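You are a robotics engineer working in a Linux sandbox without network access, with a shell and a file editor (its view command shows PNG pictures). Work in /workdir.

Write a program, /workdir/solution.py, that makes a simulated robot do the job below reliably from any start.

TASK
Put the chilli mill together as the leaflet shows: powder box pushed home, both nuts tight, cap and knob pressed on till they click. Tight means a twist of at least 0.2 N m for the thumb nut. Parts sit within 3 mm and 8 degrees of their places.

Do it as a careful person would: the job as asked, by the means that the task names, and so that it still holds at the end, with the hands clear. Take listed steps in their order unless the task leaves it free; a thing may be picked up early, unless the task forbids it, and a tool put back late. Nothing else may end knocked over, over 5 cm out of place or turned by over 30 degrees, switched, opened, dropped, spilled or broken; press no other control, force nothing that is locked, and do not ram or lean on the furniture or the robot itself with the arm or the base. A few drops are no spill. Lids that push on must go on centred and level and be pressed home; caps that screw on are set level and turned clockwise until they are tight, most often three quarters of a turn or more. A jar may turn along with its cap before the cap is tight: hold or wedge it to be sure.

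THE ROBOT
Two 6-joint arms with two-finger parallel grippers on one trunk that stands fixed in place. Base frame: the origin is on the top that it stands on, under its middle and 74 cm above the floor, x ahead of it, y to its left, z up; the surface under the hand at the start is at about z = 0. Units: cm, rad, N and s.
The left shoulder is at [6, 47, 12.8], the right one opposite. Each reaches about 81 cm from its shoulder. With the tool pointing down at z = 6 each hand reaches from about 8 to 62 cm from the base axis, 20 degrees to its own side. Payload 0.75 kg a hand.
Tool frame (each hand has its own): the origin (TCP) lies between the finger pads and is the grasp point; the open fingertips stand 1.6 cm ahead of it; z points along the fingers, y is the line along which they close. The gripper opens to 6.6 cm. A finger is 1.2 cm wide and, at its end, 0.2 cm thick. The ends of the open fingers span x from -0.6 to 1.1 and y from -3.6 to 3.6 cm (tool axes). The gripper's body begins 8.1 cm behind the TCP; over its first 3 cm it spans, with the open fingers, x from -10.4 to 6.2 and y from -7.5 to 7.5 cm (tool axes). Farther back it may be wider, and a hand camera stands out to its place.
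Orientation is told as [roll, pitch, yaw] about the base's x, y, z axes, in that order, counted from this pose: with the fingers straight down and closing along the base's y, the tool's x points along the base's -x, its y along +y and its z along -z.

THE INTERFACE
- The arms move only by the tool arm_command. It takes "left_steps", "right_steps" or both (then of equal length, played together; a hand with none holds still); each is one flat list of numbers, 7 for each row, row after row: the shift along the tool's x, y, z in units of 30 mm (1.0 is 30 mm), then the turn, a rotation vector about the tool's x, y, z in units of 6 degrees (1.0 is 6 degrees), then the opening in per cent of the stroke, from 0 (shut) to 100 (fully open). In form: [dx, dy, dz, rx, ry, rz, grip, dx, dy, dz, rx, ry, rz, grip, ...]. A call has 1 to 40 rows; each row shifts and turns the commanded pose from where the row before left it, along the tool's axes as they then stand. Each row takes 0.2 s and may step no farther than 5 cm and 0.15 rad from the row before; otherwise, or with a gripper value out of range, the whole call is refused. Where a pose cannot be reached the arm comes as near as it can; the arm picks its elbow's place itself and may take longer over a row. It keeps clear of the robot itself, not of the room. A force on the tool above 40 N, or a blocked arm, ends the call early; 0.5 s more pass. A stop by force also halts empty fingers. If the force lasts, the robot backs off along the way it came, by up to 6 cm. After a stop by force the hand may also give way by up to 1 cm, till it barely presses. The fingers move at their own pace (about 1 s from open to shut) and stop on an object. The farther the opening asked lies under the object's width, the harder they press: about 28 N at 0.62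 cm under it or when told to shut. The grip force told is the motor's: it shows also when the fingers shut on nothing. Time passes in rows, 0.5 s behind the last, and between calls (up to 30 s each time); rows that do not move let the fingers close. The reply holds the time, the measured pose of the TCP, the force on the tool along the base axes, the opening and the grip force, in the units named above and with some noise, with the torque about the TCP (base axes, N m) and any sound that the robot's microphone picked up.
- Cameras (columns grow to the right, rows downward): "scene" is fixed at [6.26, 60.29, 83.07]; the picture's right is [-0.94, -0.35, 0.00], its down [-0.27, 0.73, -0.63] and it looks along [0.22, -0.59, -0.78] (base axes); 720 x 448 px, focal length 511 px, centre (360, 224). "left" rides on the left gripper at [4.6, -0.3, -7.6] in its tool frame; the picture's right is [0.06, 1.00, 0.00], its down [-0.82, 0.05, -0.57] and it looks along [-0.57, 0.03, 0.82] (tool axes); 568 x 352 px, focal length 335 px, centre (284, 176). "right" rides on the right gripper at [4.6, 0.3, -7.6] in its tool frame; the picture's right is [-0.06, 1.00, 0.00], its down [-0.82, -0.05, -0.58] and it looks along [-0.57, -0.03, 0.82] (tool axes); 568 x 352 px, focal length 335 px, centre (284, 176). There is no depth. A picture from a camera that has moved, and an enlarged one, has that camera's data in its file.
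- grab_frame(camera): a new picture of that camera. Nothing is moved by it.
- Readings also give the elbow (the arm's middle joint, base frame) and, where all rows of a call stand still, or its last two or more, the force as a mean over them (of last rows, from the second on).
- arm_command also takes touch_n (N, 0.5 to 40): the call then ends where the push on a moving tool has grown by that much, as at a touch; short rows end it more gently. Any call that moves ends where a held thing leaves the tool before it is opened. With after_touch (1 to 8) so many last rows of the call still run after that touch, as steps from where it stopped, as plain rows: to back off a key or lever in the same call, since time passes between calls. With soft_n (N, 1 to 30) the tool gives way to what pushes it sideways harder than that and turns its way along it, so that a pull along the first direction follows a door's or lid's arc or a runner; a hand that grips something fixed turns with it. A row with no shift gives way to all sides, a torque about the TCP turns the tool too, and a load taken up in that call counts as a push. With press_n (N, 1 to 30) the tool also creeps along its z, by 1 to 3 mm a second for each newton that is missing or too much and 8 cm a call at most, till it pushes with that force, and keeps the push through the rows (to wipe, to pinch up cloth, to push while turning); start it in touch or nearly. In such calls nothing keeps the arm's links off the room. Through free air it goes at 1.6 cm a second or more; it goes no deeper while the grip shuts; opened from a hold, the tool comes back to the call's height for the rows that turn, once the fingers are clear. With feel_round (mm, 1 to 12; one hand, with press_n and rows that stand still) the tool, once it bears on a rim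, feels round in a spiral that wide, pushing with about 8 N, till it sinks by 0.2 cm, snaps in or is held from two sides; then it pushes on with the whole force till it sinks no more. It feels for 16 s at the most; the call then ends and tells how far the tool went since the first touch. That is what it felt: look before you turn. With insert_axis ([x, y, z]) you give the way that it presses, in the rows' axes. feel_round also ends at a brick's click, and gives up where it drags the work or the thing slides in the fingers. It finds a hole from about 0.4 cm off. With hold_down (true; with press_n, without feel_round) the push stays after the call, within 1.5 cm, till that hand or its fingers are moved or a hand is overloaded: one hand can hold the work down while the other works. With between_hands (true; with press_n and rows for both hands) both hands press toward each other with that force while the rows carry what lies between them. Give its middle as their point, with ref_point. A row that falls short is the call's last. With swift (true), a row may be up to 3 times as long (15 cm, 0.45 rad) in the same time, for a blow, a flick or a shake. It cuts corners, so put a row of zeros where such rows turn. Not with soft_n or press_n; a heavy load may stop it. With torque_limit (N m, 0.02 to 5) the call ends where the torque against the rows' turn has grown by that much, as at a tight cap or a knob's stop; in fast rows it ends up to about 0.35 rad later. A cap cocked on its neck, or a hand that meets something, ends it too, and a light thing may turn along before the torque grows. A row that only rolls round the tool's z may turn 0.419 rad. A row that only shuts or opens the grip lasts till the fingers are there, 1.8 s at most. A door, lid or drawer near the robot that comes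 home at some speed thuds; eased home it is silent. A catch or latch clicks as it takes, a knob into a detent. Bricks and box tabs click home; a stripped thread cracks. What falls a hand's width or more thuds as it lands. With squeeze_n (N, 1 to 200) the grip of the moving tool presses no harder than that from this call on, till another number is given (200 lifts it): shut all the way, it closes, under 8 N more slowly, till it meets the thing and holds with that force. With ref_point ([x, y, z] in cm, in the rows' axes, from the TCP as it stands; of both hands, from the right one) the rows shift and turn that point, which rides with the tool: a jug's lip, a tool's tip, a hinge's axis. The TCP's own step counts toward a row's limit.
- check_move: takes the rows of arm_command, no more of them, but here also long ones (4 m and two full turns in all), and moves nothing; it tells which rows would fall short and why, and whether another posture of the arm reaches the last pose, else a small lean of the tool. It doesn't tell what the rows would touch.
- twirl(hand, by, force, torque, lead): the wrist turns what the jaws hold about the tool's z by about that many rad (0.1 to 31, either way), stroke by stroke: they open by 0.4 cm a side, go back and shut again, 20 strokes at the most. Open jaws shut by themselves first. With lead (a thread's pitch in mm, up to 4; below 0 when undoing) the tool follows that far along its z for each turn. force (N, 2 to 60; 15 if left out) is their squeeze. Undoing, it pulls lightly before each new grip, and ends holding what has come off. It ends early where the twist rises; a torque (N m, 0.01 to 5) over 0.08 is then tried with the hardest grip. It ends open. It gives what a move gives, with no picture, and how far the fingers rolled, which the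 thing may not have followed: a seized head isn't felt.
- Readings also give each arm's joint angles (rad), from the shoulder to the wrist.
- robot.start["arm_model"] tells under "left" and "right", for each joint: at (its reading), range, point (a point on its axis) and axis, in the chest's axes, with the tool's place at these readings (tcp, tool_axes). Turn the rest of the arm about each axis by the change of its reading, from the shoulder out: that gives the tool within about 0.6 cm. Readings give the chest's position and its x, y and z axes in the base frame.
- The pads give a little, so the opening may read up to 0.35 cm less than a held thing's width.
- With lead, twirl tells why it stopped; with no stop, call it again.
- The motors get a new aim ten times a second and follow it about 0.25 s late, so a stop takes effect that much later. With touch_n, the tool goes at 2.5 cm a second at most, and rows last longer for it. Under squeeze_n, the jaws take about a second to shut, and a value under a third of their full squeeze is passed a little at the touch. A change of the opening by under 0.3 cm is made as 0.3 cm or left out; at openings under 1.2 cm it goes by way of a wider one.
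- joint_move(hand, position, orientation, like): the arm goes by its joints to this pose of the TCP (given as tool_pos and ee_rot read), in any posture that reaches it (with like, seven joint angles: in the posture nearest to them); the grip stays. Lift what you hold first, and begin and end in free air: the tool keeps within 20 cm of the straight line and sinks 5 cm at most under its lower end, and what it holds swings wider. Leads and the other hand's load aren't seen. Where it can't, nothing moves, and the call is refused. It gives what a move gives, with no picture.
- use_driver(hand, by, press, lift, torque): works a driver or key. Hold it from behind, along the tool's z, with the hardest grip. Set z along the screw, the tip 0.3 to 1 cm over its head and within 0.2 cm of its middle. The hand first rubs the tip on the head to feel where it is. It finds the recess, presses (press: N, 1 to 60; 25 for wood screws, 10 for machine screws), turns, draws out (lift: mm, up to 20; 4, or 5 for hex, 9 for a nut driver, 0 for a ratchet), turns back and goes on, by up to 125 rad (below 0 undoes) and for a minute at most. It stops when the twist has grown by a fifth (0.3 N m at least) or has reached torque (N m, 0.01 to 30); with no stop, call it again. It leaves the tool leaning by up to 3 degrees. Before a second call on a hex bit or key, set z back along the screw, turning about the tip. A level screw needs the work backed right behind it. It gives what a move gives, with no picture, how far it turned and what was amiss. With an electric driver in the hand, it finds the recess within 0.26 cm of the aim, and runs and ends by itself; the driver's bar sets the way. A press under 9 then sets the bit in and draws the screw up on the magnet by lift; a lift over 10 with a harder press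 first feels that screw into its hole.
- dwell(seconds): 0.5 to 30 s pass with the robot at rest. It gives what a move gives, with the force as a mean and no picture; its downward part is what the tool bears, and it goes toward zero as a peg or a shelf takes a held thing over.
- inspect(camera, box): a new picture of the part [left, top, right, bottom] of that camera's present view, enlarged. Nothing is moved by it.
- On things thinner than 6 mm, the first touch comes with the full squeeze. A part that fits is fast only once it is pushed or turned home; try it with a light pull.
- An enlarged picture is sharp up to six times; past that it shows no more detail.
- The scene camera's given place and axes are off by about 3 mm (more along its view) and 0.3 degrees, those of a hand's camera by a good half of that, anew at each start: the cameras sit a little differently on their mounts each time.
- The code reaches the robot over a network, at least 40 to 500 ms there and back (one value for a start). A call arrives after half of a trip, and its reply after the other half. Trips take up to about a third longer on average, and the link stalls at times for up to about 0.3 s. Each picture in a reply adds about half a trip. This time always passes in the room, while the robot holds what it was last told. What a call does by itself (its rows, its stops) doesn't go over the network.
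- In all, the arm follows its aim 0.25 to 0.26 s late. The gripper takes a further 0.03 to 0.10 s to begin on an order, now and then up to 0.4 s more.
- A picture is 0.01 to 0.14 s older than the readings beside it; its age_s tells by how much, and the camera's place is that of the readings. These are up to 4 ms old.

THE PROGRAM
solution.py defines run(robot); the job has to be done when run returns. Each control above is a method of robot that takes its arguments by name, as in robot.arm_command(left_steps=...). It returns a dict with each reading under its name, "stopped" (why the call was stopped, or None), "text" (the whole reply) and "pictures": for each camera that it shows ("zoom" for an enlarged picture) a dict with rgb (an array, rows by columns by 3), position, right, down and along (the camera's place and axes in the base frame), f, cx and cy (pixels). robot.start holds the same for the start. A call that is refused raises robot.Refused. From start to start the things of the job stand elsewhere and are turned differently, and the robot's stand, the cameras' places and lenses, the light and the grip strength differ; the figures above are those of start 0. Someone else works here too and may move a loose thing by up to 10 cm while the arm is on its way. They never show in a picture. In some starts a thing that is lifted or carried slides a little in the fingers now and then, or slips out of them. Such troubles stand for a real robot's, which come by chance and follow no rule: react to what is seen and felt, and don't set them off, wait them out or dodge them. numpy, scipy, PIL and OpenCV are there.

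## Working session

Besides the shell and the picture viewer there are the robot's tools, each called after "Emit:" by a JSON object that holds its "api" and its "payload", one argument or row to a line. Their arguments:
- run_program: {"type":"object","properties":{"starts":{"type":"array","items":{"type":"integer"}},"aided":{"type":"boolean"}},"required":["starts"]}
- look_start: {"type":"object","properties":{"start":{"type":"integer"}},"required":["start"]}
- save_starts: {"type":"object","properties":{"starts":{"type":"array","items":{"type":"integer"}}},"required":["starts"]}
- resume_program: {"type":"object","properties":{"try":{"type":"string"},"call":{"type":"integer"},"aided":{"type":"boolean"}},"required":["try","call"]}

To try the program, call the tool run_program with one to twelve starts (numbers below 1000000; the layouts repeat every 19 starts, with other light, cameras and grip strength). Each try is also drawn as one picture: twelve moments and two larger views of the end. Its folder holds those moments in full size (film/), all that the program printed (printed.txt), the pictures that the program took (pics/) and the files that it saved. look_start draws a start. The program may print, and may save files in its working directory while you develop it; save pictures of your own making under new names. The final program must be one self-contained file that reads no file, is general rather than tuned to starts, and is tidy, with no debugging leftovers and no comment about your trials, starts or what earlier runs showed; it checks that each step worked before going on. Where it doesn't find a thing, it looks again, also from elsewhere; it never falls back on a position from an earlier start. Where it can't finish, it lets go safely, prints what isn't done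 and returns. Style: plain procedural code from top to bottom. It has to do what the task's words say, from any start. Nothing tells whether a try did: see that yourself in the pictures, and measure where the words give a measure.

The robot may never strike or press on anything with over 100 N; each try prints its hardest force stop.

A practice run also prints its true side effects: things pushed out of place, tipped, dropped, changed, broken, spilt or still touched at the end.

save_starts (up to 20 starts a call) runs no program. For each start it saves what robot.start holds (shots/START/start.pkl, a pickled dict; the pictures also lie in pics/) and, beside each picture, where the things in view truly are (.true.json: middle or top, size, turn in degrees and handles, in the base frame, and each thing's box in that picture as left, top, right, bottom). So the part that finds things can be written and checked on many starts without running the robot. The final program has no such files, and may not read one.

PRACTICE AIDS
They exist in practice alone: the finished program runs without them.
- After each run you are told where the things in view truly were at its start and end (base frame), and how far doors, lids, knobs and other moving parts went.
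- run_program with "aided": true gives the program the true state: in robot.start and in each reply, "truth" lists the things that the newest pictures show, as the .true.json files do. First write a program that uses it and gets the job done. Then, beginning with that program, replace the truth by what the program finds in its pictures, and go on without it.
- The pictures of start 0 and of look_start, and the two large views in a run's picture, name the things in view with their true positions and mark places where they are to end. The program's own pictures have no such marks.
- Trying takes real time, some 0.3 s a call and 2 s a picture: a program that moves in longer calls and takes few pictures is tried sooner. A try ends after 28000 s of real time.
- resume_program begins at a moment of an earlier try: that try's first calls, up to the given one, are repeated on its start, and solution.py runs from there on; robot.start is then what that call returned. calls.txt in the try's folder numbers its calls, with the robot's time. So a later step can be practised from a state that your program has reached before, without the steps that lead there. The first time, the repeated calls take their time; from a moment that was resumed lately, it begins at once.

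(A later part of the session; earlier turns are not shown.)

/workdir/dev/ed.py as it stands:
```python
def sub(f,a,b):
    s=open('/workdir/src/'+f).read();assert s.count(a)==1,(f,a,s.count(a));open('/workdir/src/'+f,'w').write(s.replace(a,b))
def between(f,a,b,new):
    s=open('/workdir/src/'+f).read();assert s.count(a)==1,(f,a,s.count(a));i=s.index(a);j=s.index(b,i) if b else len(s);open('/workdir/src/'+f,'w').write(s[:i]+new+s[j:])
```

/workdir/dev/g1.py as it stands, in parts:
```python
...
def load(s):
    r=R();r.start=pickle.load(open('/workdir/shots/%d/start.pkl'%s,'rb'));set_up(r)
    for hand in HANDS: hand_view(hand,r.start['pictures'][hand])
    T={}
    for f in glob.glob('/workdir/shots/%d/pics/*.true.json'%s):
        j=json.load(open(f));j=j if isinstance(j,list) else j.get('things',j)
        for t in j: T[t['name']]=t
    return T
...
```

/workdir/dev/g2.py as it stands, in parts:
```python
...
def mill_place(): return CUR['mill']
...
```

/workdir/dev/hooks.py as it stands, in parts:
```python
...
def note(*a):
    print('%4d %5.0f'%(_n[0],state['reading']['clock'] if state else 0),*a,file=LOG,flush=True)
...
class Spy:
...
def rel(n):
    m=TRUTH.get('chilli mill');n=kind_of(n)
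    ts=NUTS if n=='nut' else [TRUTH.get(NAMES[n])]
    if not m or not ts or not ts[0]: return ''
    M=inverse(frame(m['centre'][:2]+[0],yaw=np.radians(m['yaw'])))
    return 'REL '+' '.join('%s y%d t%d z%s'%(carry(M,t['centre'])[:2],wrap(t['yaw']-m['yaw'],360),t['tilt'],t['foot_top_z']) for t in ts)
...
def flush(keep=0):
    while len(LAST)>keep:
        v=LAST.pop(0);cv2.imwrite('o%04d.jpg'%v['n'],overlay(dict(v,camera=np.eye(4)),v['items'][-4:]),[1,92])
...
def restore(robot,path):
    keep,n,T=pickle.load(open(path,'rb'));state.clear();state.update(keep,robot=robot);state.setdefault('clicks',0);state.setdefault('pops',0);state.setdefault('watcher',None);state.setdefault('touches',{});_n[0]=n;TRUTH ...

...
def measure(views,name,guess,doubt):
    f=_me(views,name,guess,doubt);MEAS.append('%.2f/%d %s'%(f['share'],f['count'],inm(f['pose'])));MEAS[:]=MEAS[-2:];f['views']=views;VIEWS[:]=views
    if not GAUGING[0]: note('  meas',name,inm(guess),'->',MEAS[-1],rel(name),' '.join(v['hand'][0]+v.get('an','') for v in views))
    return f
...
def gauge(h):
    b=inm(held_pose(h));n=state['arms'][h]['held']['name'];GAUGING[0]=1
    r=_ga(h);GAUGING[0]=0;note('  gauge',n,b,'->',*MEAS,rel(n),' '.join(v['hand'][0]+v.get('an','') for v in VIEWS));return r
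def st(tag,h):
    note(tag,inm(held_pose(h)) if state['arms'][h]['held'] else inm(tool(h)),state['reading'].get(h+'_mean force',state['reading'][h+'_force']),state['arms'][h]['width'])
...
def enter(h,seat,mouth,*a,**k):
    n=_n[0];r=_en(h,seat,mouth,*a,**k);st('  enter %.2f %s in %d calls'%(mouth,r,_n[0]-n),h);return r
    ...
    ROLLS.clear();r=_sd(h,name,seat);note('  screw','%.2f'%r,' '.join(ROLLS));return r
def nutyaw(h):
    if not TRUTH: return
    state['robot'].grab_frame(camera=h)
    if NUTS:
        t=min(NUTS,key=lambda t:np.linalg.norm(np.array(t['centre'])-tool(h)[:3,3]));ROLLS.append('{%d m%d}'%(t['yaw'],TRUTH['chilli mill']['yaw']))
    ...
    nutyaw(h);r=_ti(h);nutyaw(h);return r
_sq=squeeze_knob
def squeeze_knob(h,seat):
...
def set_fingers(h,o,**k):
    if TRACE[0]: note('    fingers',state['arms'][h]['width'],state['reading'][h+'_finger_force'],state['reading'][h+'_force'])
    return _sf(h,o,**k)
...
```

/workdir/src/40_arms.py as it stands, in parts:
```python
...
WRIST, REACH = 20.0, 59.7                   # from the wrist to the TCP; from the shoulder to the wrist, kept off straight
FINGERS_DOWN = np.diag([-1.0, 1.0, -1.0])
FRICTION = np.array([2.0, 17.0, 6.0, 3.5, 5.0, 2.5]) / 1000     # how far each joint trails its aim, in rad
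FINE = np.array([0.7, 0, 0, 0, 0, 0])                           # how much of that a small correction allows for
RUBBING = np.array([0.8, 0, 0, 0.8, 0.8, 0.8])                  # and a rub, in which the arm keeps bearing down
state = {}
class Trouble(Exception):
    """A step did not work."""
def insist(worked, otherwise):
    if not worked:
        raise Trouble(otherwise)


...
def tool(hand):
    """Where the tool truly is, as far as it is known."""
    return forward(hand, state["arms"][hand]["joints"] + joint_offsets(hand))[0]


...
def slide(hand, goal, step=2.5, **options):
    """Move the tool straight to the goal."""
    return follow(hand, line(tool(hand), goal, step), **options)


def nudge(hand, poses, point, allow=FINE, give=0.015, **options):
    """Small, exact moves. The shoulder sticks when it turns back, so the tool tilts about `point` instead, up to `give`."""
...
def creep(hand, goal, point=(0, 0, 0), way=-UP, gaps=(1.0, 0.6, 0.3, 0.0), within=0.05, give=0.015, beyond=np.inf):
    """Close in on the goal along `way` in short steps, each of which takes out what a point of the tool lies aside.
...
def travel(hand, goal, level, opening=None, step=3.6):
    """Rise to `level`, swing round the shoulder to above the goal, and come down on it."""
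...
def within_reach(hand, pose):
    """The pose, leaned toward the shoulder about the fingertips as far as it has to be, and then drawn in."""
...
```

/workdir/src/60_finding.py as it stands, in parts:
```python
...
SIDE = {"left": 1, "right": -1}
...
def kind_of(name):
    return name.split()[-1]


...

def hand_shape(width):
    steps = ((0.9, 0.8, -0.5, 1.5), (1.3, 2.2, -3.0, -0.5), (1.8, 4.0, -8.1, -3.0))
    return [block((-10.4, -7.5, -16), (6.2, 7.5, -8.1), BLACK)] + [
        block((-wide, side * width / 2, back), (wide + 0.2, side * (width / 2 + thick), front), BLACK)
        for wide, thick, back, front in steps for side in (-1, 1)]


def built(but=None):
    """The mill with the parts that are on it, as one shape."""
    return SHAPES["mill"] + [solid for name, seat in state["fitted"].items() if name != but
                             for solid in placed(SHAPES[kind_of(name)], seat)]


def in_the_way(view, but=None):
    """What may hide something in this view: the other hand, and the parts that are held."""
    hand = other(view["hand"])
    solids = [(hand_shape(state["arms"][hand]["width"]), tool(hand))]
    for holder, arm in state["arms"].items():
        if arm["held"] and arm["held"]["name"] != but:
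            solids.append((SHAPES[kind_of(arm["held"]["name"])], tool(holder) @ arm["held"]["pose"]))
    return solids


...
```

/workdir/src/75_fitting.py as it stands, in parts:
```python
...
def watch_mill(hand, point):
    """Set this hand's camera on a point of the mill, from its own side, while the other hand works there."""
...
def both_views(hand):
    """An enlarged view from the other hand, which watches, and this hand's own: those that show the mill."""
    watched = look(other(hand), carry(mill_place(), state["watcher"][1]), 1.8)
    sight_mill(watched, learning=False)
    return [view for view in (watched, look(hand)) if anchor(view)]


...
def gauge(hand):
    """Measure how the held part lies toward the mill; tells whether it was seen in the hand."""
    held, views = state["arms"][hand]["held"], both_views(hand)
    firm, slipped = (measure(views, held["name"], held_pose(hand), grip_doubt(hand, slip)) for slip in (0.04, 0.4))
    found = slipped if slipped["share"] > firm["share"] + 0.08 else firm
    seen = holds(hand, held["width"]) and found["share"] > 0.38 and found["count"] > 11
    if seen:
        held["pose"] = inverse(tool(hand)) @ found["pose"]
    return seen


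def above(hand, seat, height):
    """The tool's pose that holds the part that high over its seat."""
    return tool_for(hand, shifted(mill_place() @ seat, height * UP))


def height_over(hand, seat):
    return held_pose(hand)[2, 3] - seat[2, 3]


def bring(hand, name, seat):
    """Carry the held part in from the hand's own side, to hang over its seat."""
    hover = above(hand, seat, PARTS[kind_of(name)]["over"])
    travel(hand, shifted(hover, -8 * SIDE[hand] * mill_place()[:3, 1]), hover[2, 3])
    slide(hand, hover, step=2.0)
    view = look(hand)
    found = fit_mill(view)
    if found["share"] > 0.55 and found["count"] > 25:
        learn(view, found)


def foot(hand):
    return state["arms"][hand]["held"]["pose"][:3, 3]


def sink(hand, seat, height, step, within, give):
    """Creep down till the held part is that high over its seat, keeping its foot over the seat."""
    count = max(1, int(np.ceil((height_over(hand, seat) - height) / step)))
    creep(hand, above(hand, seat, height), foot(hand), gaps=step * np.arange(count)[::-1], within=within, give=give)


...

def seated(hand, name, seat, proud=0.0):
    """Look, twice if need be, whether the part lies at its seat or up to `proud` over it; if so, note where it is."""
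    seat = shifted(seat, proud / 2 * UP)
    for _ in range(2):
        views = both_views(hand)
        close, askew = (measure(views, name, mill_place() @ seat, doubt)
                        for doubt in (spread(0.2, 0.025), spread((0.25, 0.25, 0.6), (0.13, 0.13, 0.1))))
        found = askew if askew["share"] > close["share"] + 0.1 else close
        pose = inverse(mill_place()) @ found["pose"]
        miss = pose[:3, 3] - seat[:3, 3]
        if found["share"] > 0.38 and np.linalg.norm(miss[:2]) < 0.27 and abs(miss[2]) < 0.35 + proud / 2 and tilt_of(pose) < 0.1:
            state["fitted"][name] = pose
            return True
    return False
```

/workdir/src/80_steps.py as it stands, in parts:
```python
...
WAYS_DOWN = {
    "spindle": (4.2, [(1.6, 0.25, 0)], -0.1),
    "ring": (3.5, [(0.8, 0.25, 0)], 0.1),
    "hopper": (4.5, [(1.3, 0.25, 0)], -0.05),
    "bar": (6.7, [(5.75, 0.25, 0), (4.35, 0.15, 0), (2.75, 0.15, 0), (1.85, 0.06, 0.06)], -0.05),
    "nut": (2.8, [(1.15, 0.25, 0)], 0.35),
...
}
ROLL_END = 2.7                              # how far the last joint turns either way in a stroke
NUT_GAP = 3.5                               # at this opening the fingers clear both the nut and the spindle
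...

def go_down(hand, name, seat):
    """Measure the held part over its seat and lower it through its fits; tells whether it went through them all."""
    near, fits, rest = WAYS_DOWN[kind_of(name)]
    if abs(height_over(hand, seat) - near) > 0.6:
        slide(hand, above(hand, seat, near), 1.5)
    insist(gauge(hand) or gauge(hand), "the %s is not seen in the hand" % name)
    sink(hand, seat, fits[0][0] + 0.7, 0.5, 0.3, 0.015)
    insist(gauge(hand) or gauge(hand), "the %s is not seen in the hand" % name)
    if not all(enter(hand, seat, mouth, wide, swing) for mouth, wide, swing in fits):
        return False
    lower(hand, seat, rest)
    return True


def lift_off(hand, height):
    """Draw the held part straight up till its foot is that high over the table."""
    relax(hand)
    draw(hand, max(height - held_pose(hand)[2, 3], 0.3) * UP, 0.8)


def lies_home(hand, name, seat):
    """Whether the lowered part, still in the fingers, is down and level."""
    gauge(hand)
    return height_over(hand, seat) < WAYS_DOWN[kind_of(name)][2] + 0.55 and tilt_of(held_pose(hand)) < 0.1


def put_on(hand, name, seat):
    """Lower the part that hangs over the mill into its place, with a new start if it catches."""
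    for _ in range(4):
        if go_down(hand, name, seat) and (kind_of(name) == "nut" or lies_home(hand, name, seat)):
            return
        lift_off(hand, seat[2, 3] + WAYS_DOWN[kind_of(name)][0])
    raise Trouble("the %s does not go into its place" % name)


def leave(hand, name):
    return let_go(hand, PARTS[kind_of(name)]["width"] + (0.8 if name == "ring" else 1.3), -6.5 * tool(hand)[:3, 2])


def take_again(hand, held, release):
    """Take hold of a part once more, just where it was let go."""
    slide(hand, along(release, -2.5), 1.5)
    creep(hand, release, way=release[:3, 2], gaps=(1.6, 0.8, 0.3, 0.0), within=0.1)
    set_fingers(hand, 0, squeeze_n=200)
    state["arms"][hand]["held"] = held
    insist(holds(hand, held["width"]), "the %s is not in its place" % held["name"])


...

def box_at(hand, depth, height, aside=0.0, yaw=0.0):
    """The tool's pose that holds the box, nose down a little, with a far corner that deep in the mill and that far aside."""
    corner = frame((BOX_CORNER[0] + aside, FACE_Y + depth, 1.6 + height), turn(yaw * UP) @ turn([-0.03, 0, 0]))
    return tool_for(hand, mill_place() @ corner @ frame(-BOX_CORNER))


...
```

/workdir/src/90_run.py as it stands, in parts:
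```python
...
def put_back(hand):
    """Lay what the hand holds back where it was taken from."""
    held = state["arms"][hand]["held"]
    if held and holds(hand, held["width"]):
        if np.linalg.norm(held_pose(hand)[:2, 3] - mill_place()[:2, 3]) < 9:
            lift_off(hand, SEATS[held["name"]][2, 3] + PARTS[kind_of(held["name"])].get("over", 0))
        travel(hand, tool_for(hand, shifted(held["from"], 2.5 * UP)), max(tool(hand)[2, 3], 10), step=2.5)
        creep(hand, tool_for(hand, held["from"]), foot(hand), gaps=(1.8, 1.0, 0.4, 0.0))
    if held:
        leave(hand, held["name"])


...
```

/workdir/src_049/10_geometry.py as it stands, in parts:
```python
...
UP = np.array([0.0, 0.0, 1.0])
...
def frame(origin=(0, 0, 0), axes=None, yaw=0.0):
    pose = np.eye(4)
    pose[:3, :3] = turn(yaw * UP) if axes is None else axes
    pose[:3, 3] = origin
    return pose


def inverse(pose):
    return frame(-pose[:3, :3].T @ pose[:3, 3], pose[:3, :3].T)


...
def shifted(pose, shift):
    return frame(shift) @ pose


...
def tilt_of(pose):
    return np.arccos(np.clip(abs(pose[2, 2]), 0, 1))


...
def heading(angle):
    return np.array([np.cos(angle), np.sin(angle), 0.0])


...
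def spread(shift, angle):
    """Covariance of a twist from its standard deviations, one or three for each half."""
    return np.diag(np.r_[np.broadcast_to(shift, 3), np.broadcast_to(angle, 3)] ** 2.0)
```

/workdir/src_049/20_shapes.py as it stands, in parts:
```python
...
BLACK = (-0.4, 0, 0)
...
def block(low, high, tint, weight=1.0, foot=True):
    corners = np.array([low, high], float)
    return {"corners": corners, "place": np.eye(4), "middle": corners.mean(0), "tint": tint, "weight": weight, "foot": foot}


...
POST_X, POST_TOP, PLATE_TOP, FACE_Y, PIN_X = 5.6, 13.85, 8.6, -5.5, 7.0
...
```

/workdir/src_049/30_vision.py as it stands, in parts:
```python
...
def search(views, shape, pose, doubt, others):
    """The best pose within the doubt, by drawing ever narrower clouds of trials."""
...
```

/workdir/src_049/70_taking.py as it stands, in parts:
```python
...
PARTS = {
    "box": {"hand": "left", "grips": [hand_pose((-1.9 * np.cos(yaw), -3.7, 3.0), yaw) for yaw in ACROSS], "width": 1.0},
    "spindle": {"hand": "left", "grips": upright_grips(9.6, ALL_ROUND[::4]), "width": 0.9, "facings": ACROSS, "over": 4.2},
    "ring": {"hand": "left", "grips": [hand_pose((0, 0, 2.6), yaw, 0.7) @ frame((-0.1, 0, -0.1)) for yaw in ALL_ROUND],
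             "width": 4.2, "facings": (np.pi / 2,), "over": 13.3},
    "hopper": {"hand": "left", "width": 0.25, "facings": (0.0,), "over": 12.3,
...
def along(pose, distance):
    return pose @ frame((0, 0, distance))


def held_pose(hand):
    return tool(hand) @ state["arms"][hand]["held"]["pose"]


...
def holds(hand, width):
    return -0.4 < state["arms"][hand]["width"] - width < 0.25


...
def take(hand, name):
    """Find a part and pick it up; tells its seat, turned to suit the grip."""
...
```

```bash
cd /workdir && rm -rf src_052 && cp -r src src_052 && cd dev && python3 - <<'EOF'
from ed import *
# finger outlines
between('60_finding.py','def hand_shape(width):','def built(','''def hand_shape(width, tips=((0.9, 0.8, -0.5, 1.5),)):
    """The hand as blocks, each told by half its width, its thickness and its two ends; the tips ample if not given."""
    steps = (*tips, (1.3, 2.2, -3.0, -0.5), (1.8, 4.0, -8.1, -3.0))
    return [block((-10.4, -7.5, -16), (6.2, 7.5, -8.1), BLACK)] + [
        block((-wide, side * width / 2, back), (wide + 0.2, side * (width / 2 + thick), front), BLACK)
        for wide, thick, back, front in steps for side in (-1, 1)]


''')
sub('60_finding.py','''    solids = [(hand_shape(state["arms"][hand]["width"]), tool(hand))]''','''    tapered = ((0.2, 0.3, 1.1, 1.6), (0.4, 0.5, 0.4, 1.1), (0.65, 0.8, -0.5, 0.4))
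    solids = [(hand_shape(state["arms"][hand]["width"], tapered), tool(hand))]''')
# gauge, bring
sub('75_fitting.py','''    found = slipped if slipped["share"] > firm["share"] + 0.08 else firm
    seen = holds(hand, held["width"]) and found["share"] > 0.38 and found["count"] > 11
''','''    found = slipped if slipped["share"] > firm["share"] + 0.06 else firm
    seen = holds(hand, held["width"]) and found["count"] > 11 and found["share"] > (0.27 if found["count"] > 40 else 0.38)
''')
sub('75_fitting.py','''    hover = above(hand, seat, PARTS[kind_of(name)]["over"])
    travel(hand, shifted(hover, -8 * SIDE[hand] * mill_place()[:3, 1]), hover[2, 3])
''','''    hover = within_reach(hand, above(hand, seat, PARTS[kind_of(name)]["over"] + SAG))
    travel(hand, shifted(hover, -8 * SIDE[hand] * mill_place()[:3, 1]), hover[2, 3])
''')
sub('40_arms.py','''FINGERS_DOWN =''','''SAG = 1.3                                   # how far under its way a loaded hand may pass
FINGERS_DOWN =''')
sub('90_run.py','''.get("over", 0))''','''.get("over", 0) + SAG)''')
between('75_fitting.py','def seated(',None,'''def place_of(hand, name, seat):
    """The pose in the mill's frame of a part that lies at or near its seat, or None if it isn't seen there."""
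    views = both_views(hand)
    close, askew = (measure(views, name, mill_place() @ seat, doubt)
                    for doubt in (spread(0.2, 0.025), spread((0.25, 0.25, 0.6), (0.13, 0.13, 0.1))))
    found = askew if askew["share"] > close["share"] + 0.1 else close
    return inverse(mill_place()) @ found["pose"] if found["share"] > 0.38 else None


def seated(hand, name, seat, proud=0.0):
    """Look, twice if need be, whether the part lies at its seat or up to `proud` over it; if so, note where it is."""
    seat = shifted(seat, proud / 2 * UP)
    for _ in range(2):
        pose = place_of(hand, name, seat)
        if pose is not None:
            miss = pose[:3, 3] - seat[:3, 3]
            if np.linalg.norm(miss[:2]) < 0.27 and abs(miss[2]) < 0.35 + proud / 2 and tilt_of(pose) < 0.1:
                state["fitted"][name] = pose
                return True
    return False


''')
# steps
sub('80_steps.py',''', (2.75, 0.15, 0), (1.85, 0.06, 0.06)], -0.05),''',''', (2.75, 0.15, 0)], -0.05),''')
sub('80_steps.py','''ROLL_END = 2.7 ''','''STUDS = 1.85                                # how high the studs stand over the posts
ROLL_END = 2.7 ''')
between('80_steps.py','def go_down(','def go_down(','''def onto_studs(hand, seat):
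    """Lower the bar along the spindle till both studs are in its holes; one that misses tips the bar in the fingers."""
    for wide in (0.0, 0.14, 0.28):
        sink(hand, seat, STUDS + 0.15, 0.35, 0.3, 0.04)
        spiral = [above(hand, shifted(seat, wide * share * heading(13 * share)) @ frame(yaw=wide / 8 * np.sin(19 * share)),
                        STUDS + 0.1 - 0.65 * share) for share in np.linspace(0, 1, 30 if wide else 3)]
        nudge(hand, spiral, foot(hand), RUBBING if wide else FINE, 0.05, rest=1)
        if gauge(hand) and height_over(hand, seat) + POST_X * abs(held_pose(hand)[2, 0]) < STUDS - 0.12:
            return True
        slide(hand, above(hand, seat, STUDS + 0.9), 0.5)
        gauge(hand)
    return False


''')
sub('80_steps.py','''    if not all(enter(hand, seat, mouth, wide, swing) for mouth, wide, swing in fits):
        return False
''','''    if not all(enter(hand, seat, mouth, wide, swing) for mouth, wide, swing in fits):
        return False
    if name == "bar" and not onto_studs(hand, seat):
        return False
''')
between('80_steps.py','def put_on(','def leave(','''def put_on(hand, name, seat):
    """Lower the part that hangs over the mill into its place, with a new start if it catches while it is held."""
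    for _ in range(4):
        home = go_down(hand, name, seat) and (kind_of(name) == "nut" or lies_home(hand, name, seat))
        if home or not holds(hand, state["arms"][hand]["held"]["width"]):
            return
        lift_off(hand, seat[2, 3] + WAYS_DOWN[kind_of(name)][0])
    raise Trouble("the %s does not go into its place" % name)


''')
between('80_steps.py','def take_again(','def box_at(','''def take_again(hand, held, grip):
    """Take hold of a part on the mill once more, with the tool at this pose."""
    slide(hand, within_reach(hand, along(grip, -2.5)), 1.5)
    creep(hand, grip, way=grip[:3, 2], gaps=(1.6, 0.8, 0.3, 0.0), within=0.1)
    set_fingers(hand, 0, squeeze_n=200)
    state["arms"][hand]["held"] = held
    insist(holds(hand, held["width"]), "the %s is not in its place" % held["name"])


def fit_loose(hand, name, proud=0.0):
    """Lay a part in its place, or up to `proud` over it; tells its seat and where the hand let go."""
    seat = take(hand, name)
    held = dict(state["arms"][hand]["held"])
    bring(hand, name, seat)
    for _ in range(3):
        put_on(hand, name, seat)
        release = leave(hand, name)
        if seated(hand, name, seat, proud):
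            return seat, release
        pose = place_of(hand, name, shifted(seat, (proud / 2 + 0.5) * UP))
        take_again(hand, dict(held), release if pose is None else mill_place() @ pose @ inverse(held["pose"]))
        lift_off(hand, seat[2, 3] + WAYS_DOWN[kind_of(name)][0])
    raise Trouble("the %s does not stay in its place" % name)


''')
EOF
python3 - <<'EOF'
s=open('/workdir/dev/hooks.py').read()
a=s.index('def nutyaw(h):');b=s.index('_sq=squeeze_knob')
s=s[:a]+'''_os=onto_studs
def onto_studs(h,seat):
    r=_os(h,seat);st('  studs %s'%r,h);return r
'''+s[b:]
open('/workdir/dev/hooks.py','w').write(s)
EOF
cat > t2.py <<'EOF'
def run(robot):
    robot=Spy(robot);h='right'
    try:
        restore(robot,'/workdir/runs/052_start11/state_hopper.pkl');A=state['arms'][h]
        watch_mill('left',(0,0,15));name='bar'
        seat=take(h,name);held=dict(A['held']);bring(h,name,seat)
        put_on(h,name,seat);note('PUT',rel('bar'),rel('spindle'))
        # a hole that misses: turn the seat a little
        for yaw in (.03,-.04):
            slide(h,above(h,seat,STUDS+.9),.5);gauge(h)
            s2=seat@frame(yaw=yaw);r=onto_studs(h,s2);note('OFF',yaw,r,rel('bar'),rel('spindle'))
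        lift_off(h,seat[2,3]+6.7);gauge(h);note('LIFTED',rel('spindle'))
        put_on(h,name,seat);note('PUT',rel('bar'),rel('spindle'))
        # leave it on the studs' tops and take it again
        slide(h,above(h,seat,STUDS+.9),.5);gauge(h);sink(h,seat@frame(yaw=.06),STUDS,.3,.3,.03)
        release=leave(h,name);note('SEATED',seated(h,name,seat))
        pose=place_of(h,name,shifted(seat,.5*UP))
        take_again(h,dict(held),release if pose is None else mill_place()@pose@inverse(held['pose']))
        lift_off(h,seat[2,3]+6.7);put_on(h,name,seat);leave(h,name);note('SEATED',seated(h,name,seat))
    except Exception: note(traceback.format_exc())
    flush()
EOF
cd .. && ./build.sh t2.py
```

```text
2180 solution.py
```

Emit:
{"api": "resume_program", "payload": {
  "try": "052_start11",
  "call": 259,
  "aided": true
}}

```text
start 11: the program ran to its end; ended at 586 s after 188 calls; force stops 0; side effects: none; picture: runs/053_start11/film.png
truly, at the start (base frame, cm): chilli mill middle [26.5, -4.8, 7.9], turned -58.0 degrees; powder box middle [25.0, 15.2, 2.4], turned -89.0 degrees; burr spindle middle [39.2, 13.0, 7.5], turned -89.0 degrees; ring burr middle [23.8, 27.1, 1.5], turned -89.0 degrees; brass hopper middle [36.4, 25.9, 2.8], turned -89.0 degrees; red bridge bar middle [40.0, -31.0, 1.6], turned -90.0 degrees; white spacer middle [24.0, -39.0, 1.4], turned -90.0 degrees; black crank middle [42.6, -44.0, 1.8], turned -71.0 degrees; thumb nut middle [24.0, -26.0, 1.1], turned -90.0 degrees; thumb nut middle [24.0, -32.5, 1.1], turned -90.0 degrees; domed cap middle [24.0, -45.0, 1.4], turned -90.0 degrees; wooden crank knob middle [33.5, -44.0, 2.2], turned -90.0 degrees; burr tray middle [30.9, 22.8, 1.2], turned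 -89.0 degrees; leaflet middle [58.5, -6.1, 13.3], turned -89.0 degrees; crank tray middle [31.5, -36.0, 0.7], turned -90.0 degrees
truly, at the end (base frame, cm): chilli mill middle [17.8, -0.6, 7.9], turned 175.0 degrees; powder box middle [18.0, 1.5, 3.5], turned 175.0 degrees; burr spindle middle [17.8, -0.5, 12.8], turned -10.0 degrees; ring burr middle [17.7, -0.6, 8.8], turned 131.0 degrees; brass hopper middle [17.7, -0.6, 10.9], turned 161.0 degrees; red bridge bar middle [17.8, -0.5, 14.2], turned 176.0 degrees; white spacer middle [24.0, -39.0, 1.4], turned -90.0 degrees; black crank middle [42.6, -44.0, 1.8], turned -71.0 degrees; thumb nut middle [24.0, -26.0, 1.1], turned -90.0 degrees; thumb nut middle [24.0, -32.5, 1.1], turned -90.0 degrees; domed cap middle [24.0, -45.0, 1.4], turned -90.0 degrees; wooden crank knob middle [33.5, -44.0, 2.2], turned -90.0 degrees; burr tray middle [30.9, 22.8, 1.2], turned -89.0 degrees; leaflet middle [58.5, -6.1, 13.3], turned -89.0 degrees; crank tray middle [31.5, -36.0, 0.7], turned -90.0 degrees
```

```bash
cd /workdir; grep -v "  mill " runs/053_start11/log.txt | sed 's/ l0\..*//; s/ r0\..*//' | cut -c1-200
```

```text
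 264   372   grip bar (40.79 -30.58 1.05 y89.9 t0.9) ([40.0, -31.0, 1.6], -90.0, 0, [1.2, 1.9], '@264') <40.80 -30.37 2.14 y89.9 t0.9> cost 0.3 crowd 0.0
 266   378     seen bar (40.70 -30.74 1.40 y90.3 t1.6) 2.06 
 268   380     seen bar (40.66 -30.72 1.33 y90.3 t1.7) 2.23 
 276   389   grasp bar 2.4 True 2.37
 282   397   gauge bar (-0.07 -0.15 20.22 y179.7 t0.5) -> 0.74/163 (-0.08 -0.12 20.29 y179.9 t1.5) 0.74/164 (-0.07 -0.11 20.30 y179.9 t2.0) REL [ 0.02 -0.2 ] y0 t2 z[20.0, 21.1]
 285   399   gauge bar (0.08 -0.06 20.33 y-179.6 t0.7) -> 0.65/143 (0.13 -0.07 20.31 y-179.7 t0.7) 0.68/150 (0.15 -0.06 20.32 y-179.7 t1.5) REL [ 0.12 -0.19] y1 t1 z[20.2, 21.0]
 288   404   enter 5.75 True in 3 calls (-0.05 0.01 19.25 y180.0 t0.2) [4.6, 14.4, 3.3] 2.37
 292   408   enter 4.35 True in 4 calls (-0.01 0.00 17.95 y179.9 t0.3) [4.1, 12.6, 2.1] 2.37
 297   412   enter 2.75 True in 5 calls (-0.05 -0.00 16.15 y179.9 t0.3) [3.9, 13.5, 1.4] 2.37
 302   416   gauge bar (0.08 0.03 15.19 y180.0 t0.4) -> 0.80/169 (0.04 0.07 15.18 y-179.7 t0.4) 0.80/169 (0.04 0.07 15.18 y-179.7 t0.3) REL [0.1  0.01] y1 t1 z[15.1, 15.8]
 302   416   studs True (0.04 0.07 15.18 y-179.7 t0.4) [3.6, 11.8, 1.6] 2.37
 304   420   lowered (0.05 0.05 13.92 y-179.8 t0.9) [3.7, 11.7, 4.6] 2.37
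 306   420   gauge bar (0.05 0.05 13.92 y-179.8 t0.9) -> 0.78/147 (0.07 0.07 13.88 y-179.5 t1.0) 0.79/148 (0.07 0.07 13.88 y-179.5 t0.9) REL [0.1  0.01] y1 t0 z[13.8, 14.5]
 306   420 PUT REL [0.1  0.01] y1 t0 z[13.8, 14.5] REL [ 0.11 -0.09] y-180 t0 z[6.1, 19.5]
 309   424   gauge bar (0.08 0.24 16.43 y-179.7 t0.3) -> 0.77/162 (0.04 0.13 16.52 y180.0 t0.6) 0.73/155 (0.05 0.13 16.53 y179.9 t1.1) REL [0.19 0.12] y0 t1 z[16.3, 17.1]
 315   429   gauge bar (-0.03 -0.11 15.23 y-178.4 t0.2) -> 0.43/88 (-0.32 -0.02 15.51 y-178.5 t1.3) 0.76/158 (-0.05 -0.07 15.23 y-179.0 t5.9) REL [ 0.11 -0.09] y2 t6 z[14.4, 16.5]
 318   433   gauge bar (-0.03 0.17 16.36 y-177.8 t0.6) -> 0.77/165 (-0.03 0.06 16.40 y-178.3 t3.1) 0.79/171 (0.01 0.08 16.40 y-178.1 t3.5) REL [0.09 0.11] y2 t4 z[15.8, 17.4]
 324   444   gauge bar (0.01 -0.01 15.10 y-179.7 t0.2) -> 0.82/170 (0.04 0.05 15.15 y179.8 t1.8) 0.83/173 (0.04 0.05 15.15 y179.8 t1.8) REL [0.1  0.01] y1 t2 z[14.8, 16.0]
 324   444   studs True (0.04 0.05 15.15 y179.8 t1.8) [3.4, 8.3, 2.7] 2.37
 324   444 OFF 0.03 True REL [0.1  0.01] y1 t2 z[14.8, 16.0] REL [ 0.11 -0.09] y-180 t0 z[6.1, 19.5]
 327   447   gauge bar (0.17 0.13 16.60 y-178.6 t0.3) -> 0.44/94 (-0.08 0.14 16.92 y-178.3 t2.0) 0.79/168 (0.09 0.09 16.63 y-178.4 t6.7) REL [0.3  0.03] y2 t7 z[15.6, 18.0]
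 333   453   gauge bar (-0.01 -0.09 15.78 y177.4 t0.9) -> 0.70/147 (0.06 -0.06 15.76 y177.8 t0.9) 0.79/165 (0.08 -0.03 15.80 y177.9 t1.6) REL [ 0.11 -0.09] y-1 t1 z[15.6, 16.4]
 336   455   gauge bar (-0.12 0.03 15.81 y178.0 t0.9) -> 0.78/160 (-0.09 -0.01 15.78 y178.4 t1.3) 0.76/157 (-0.10 -0.00 15.77 y178.4 t1.7) REL [-0.09 -0.11] y-1 t1 z[15.6, 16.4]
 340   464   gauge bar (0.05 0.20 15.43 y177.6 t0.4) -> 0.63/117 (0.04 0.07 15.49 y178.3 t2.7) 0.66/122 (0.04 0.06 15.53 y178.4 t3.3) REL [0.09 0.11] y-1 t4 z[14.9, 16.5]
 343   467   gauge bar (0.08 0.26 16.57 y177.9 t0.8) -> 0.72/133 (0.05 0.32 16.55 y177.2 t2.6) 0.64/118 (0.09 0.32 16.58 y177.0 t3.1) REL [0.17 0.32] y-2 t3 z[16.0, 17.5]
 349   478   gauge bar (0.02 0.05 15.02 y177.6 t0.4) -> 0.42/83 (0.08 0.02 14.63 y179.3 t1.1) 0.83/158 (0.04 0.05 14.96 y179.9 t4.5) REL [0.1  0.01] y0 t4 z[14.4, 16.0]
 349   478   studs True (0.04 0.05 14.96 y179.9 t4.5) [2.0, 1.4, 0.6] 2.37
 349   478 OFF -0.04 True REL [0.1  0.01] y0 t4 z[14.4, 16.0] REL [ 0. -0.] y-179 t0 z[6.1, 19.5]
 349   478   LIFTOFF
 355   486   gauge bar (-0.08 -0.05 20.18 y179.6 t4.2) -> 0.73/159 (-0.03 -0.03 20.17 y179.2 t6.9) 0.78/173 (-0.06 -0.03 20.16 y179.1 t7.1) REL [-0.09 -0.11] y-1 t7 z[19.3, 21.6]
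 355   486 LIFTED REL [ 0. -0.] y175 t0 z[6.1, 19.5]
 357   486   gauge bar (-0.03 -0.03 20.17 y179.2 t6.9) -> 0.74/161 (-0.04 -0.01 20.21 y179.1 t7.1) 0.75/165 (-0.05 -0.01 20.21 y179.1 t7.1) REL [-0.09 -0.11] y-1 t7 z[19.3, 21.6]
 360   490   gauge bar (-0.06 -0.08 20.33 y-179.8 t0.6) -> 0.70/155 (-0.04 -0.12 20.34 y-179.8 t0.4) 0.70/153 (-0.04 -0.12 20.34 y-179.8 t0.4) REL [ 0.01 -0.1 ] y0 t0 z[20.2, 21.0]
 363   494   enter 5.75 True in 3 calls (0.10 -0.05 19.17 y179.8 t0.2) [5.6, 13.9, 3.1] 2.37
 367   498   enter 4.35 True in 4 calls (-0.02 0.01 17.75 y-179.9 t0.1) [5.5, 14.0, 1.5] 2.37
 371   502   enter 2.75 True in 4 calls (-0.03 0.00 16.12 y-180.0 t0.3) [5.8, 12.6, 0.3] 2.37
 375   504   gauge bar (0.01 -0.01 15.26 y-180.0 t0.5) -> 0.76/147 (-0.01 0.04 15.25 y179.7 t4.0) 0.77/151 (-0.00 0.03 15.26 y179.7 t4.3) REL [0.1  0.01] y0 t4 z[14.6, 16.4]
 378   507   gauge bar (-0.00 0.17 16.92 y179.9 t0.6) -> 0.85/169 (0.03 0.15 16.95 y179.5 t0.6) 0.85/169 (0.04 0.15 16.96 y179.5 t0.5) REL [0.09 0.11] y0 t1 z[16.8, 17.6]
 385   519   gauge bar (0.02 0.08 14.82 y-180.0 t0.5) -> 0.77/142 (0.02 0.05 14.81 y180.0 t1.1) 0.79/146 (0.03 0.05 14.81 y180.0 t1.1) REL [0.1  0.01] y0 t1 z[14.5, 15.6]
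 385   519   studs True (0.02 0.05 14.81 y180.0 t1.1) [3.6, 7.6, 2.2] 2.37
 387   524   lowered (0.03 0.04 13.94 y-179.9 t1.2) [3.1, 7.7, 8.9] 2.37
 389   524   gauge bar (0.03 0.04 13.94 y-179.9 t1.2) -> 0.77/146 (0.06 0.05 13.92 y-180.0 t0.2) 0.82/157 (0.04 0.04 13.91 y180.0 t0.4) REL [0.1  0.01] y0 t0 z[13.8, 14.5]
 389   524 PUT REL [0.1  0.01] y0 t0 z[13.8, 14.5] REL [ 0. -0.] y175 t0 z[6.1, 19.5]
 392   527   gauge bar (0.07 0.14 16.08 y-180.0 t0.7) -> 0.67/138 (0.15 0.07 16.11 y-179.5 t3.8) 0.78/163 (0.07 0.06 16.07 y-179.4 t4.2) REL [0.09 0.11] y1 t4 z[15.5, 17.1]
 403   539   meas bar (0.00 0.00 13.85 y180.0 t0.0) -> 0.32/86 (0.05 -0.14 14.07 y-177.0 t1.5) REL [0.09 0.11] y4 t0 z[15.7, 16.4]
 403   539   meas bar (0.00 0.00 13.85 y180.0 t0.0) -> 0.77/198 (0.08 0.13 15.83 y-176.3 t0.8) REL [0.09 0.11] y4 t0 z[15.7, 16.4]
 405   539   meas bar (0.00 0.00 13.85 y180.0 t0.0) -> 0.31/81 (0.04 -0.15 14.07 y-176.9 t1.3) REL [0.09 0.11] y4 t0 z[15.7, 16.4]
 405   539   meas bar (0.00 0.00 13.85 y180.0 t0.0) -> 0.72/190 (0.07 0.11 15.82 y-176.2 t0.2) REL [0.09 0.11] y4 t0 z[15.7, 16.4]
 405   539 SEATED False
 407   539   meas bar (0.00 0.00 14.35 y180.0 t0.0) -> 0.47/127 (-0.40 -0.11 14.75 y-176.9 t1.8) REL [0.09 0.11] y4 t0 z[15.7, 16.4]
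 407   539   meas bar (0.00 0.00 14.35 y180.0 t0.0) -> 0.73/193 (0.07 0.12 15.82 y-176.2 t0.2) REL [0.09 0.11] y4 t0 z[15.7, 16.4]
 407   539   AGAIN
 413   550   LIFTOFF
 417   554   gauge bar (0.07 0.37 20.81 y-176.3 t0.5) -> 0.80/174 (-0.00 0.38 21.02 y-176.6 t0.3) 0.82/179 (-0.00 0.39 21.03 y-176.7 t0.3) REL [0.07 0.31] y4 t0 z[20.9, 21.7]
 422   558   gauge bar (-0.02 -0.02 20.31 y180.0 t0.1) -> 0.73/158 (0.05 -0.04 20.31 y179.8 t0.1) 0.77/168 (0.05 -0.03 20.31 y179.8 t0.2) REL [ 0.01 -0.1 ] y1 t0 z[20.1, 20.9]
 425   563   enter 5.75 True in 3 calls (0.03 -0.03 19.25 y179.7 t0.4) [0.1, 2.7, 2.7] 2.37
 429   567   enter 4.35 True in 4 calls (-0.02 0.05 17.65 y-179.8 t0.9) [0.0, 2.6, 1.7] 2.37
 433   571   enter 2.75 True in 4 calls (0.04 -0.03 16.17 y179.9 t0.8) [1.0, 2.1, 2.5] 2.37
 437   573   gauge bar (-0.05 -0.01 15.21 y179.8 t0.9) -> 0.86/180 (-0.07 -0.00 15.17 y-179.8 t0.6) 0.82/173 (-0.07 -0.01 15.18 y-179.8 t0.4) REL [ 0.01 -0.1 ] y1 t1 z[15.0, 15.8]
 437   573   studs True (-0.07 -0.00 15.17 y-179.8 t0.6) [0.7, 2.4, 2.2] 2.37
 439   578   lowered (-0.11 -0.01 13.91 y-179.8 t0.5) [0.7, 1.7, 9.9] 2.37
 441   578   gauge bar (-0.11 -0.01 13.91 y-179.8 t0.5) -> 0.83/148 (-0.09 -0.00 13.87 y-179.7 t0.3) 0.82/146 (-0.09 -0.01 13.87 y-179.7 t0.7) REL [ 0.01 -0.1 ] y1 t0 z[13.8, 14.5]
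 447   585   meas bar (0.00 0.00 13.85 y180.0 t0.0) -> 0.83/203 (-0.06 -0.06 13.90 y180.0 t0.5) REL [ 0.01 -0.1 ] y1 t0 z[13.8, 14.5]
 447   585   meas bar (0.00 0.00 13.85 y180.0 t0.0) -> 0.83/201 (-0.06 -0.06 13.90 y180.0 t0.7) REL [ 0.01 -0.1 ] y1 t0 z[13.8, 14.5]
 447   585 SEATED True
```

```bash
cd /workdir/dev && cat > g7.py <<'EOF'
import glob,pickle,re,os,numpy as np
NAMES={'box':'powder box','spindle':'burr spindle','ring':'ring burr','hopper':'brass hopper','bar':'red bridge bar','spacer':'white spacer','crank':'black crank','cap':'domed cap','knob':'wooden crank knob'}
for d in sorted(glob.glob('/workdir/runs/049*')+glob.glob('/workdir/runs/052*')+glob.glob('/workdir/runs/044*')):
    fs=sorted(glob.glob(d+'/v*.pkl'))
    if not fs: continue
    first={}
    for f in fs[:14]:
        for k,t in pickle.load(open(f,'rb'))[2].items(): first.setdefault(k,t)
    out=[];seen=set()
    for l in open(d+'/log.txt'):
        m=re.search(r'grip (\w+) \(.*?\) \(\[([-\d., ]+)\], ([-\d.]+), (\d+)',l)
        if m and m[1] in NAMES and m[1] not in seen:
            seen.add(m[1]);c=np.array(eval(m[2]));t=first.get(NAMES[m[1]])
            if t and (np.linalg.norm(c-t['centre'])>.6 or int(m[4])>3): out.append('%s %s->%s t%s(was %s)'%(m[1],t['centre'],c.tolist(),m[4],t['tilt']))
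    m0=[pickle.load(open(f,'rb'))[2].get('chilli mill',{}).get('centre') for f in fs[:1]+fs[8:9]]
    print(os.path.basename(d),len(seen),out,m0 if m0[0]!=m0[1] else '')
EOF
python3 g7.py
```

```text
044_start19 5 [] 
044_start26 6 [] 
044_start29 6 [] 
049_start0 5 [] 
049_start1 0 [] 
049_start13 9 ['crank [31.2, -18.4, 2.4]->[31.2, -18.6, 2.4] t8(was 8)'] 
049_start14 3 [] 
049_start15 0 [] 
049_start18 0 [] 
049_start2 0 [] 
049_start3 0 [] 
049_start4 9 ['crank [46.7, -37.6, 2.3]->[46.7, -37.6, 2.3] t7(was 7)'] 
049_start6 1 [] 
049_start8 2 [] 
049_start9 0 [] 
052_start0 5 [] 
052_start1 9 [] 
052_start11 5 [] 
052_start12 3 [] 
052_start14 9 ['crank [35.0, -43.3, 2.4]->[35.0, -43.3, 2.4] t13(was 13)'] 
052_start15 9 [] 
052_start17 9 ['crank [46.5, -47.8, 2.4]->[46.5, -47.8, 2.4] t8(was 9)'] 
052_start18 4 [] 
052_start2 5 [] 
052_start3 9 ['crank [32.9, -25.5, 2.1]->[32.9, -25.5, 2.1] t26(was 26)'] 
052_start5 4 [] 
052_start7 5 [] 
```

```bash
cd /workdir; ls; ls src dev; wc -l src/*.py; cat build.sh
```

```text
__pycache__
build.sh
dev
pics
runs
shots
solution.py
src
src_049
src_052
start0
dev:
a5.py
a6.py
a7.py
an1.py
an2.pkl
an2.py
an3.py
an4.py
basic.py
ed.py
edges0.py
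f1.py
f2.py
f3.py
f4.py
f5.py
f6.py
g1.py
g2.py
g3.py
g4.py
g5.py
g6.py
g7.py
hooks.py
kin.py
last.sh
lay.py
lib0.py
m2.py
m_mill.py
m_parts.py
meas.py
mont.py
none.py
ov.py
s1.py
s2.py
s3.py
s4.py
s5.py
src.py
sum.sh
t1.py
t2.py
t3.py
v1.py

src:
00_head.py
10_geometry.py
20_shapes.py
30_vision.py
40_arms.py
50_calib.py
60_finding.py
65_mill.py
70_taking.py
75_fitting.py
80_steps.py
90_run.py
    5 src/00_head.py
   82 src/10_geometry.py
  109 src/20_shapes.py
  329 src/30_vision.py
  309 src/40_arms.py
  104 src/50_calib.py
  234 src/60_finding.py
  112 src/65_mill.py
  230 src/70_taking.py
  131 src/75_fitting.py
  300 src/80_steps.py
   62 src/90_run.py
 2007 total
#!/bin/bash
# usage: build.sh [dev files...]   (no arguments: the clean program)
cd /workdir
cat src/*.py > solution.py
if [ $# -gt 0 ]; then cat dev/hooks.py >> solution.py; for f in "$@"; do cat dev/$f >> solution.py; done; fi
python3 -m py_compile solution.py && wc -l solution.py
```

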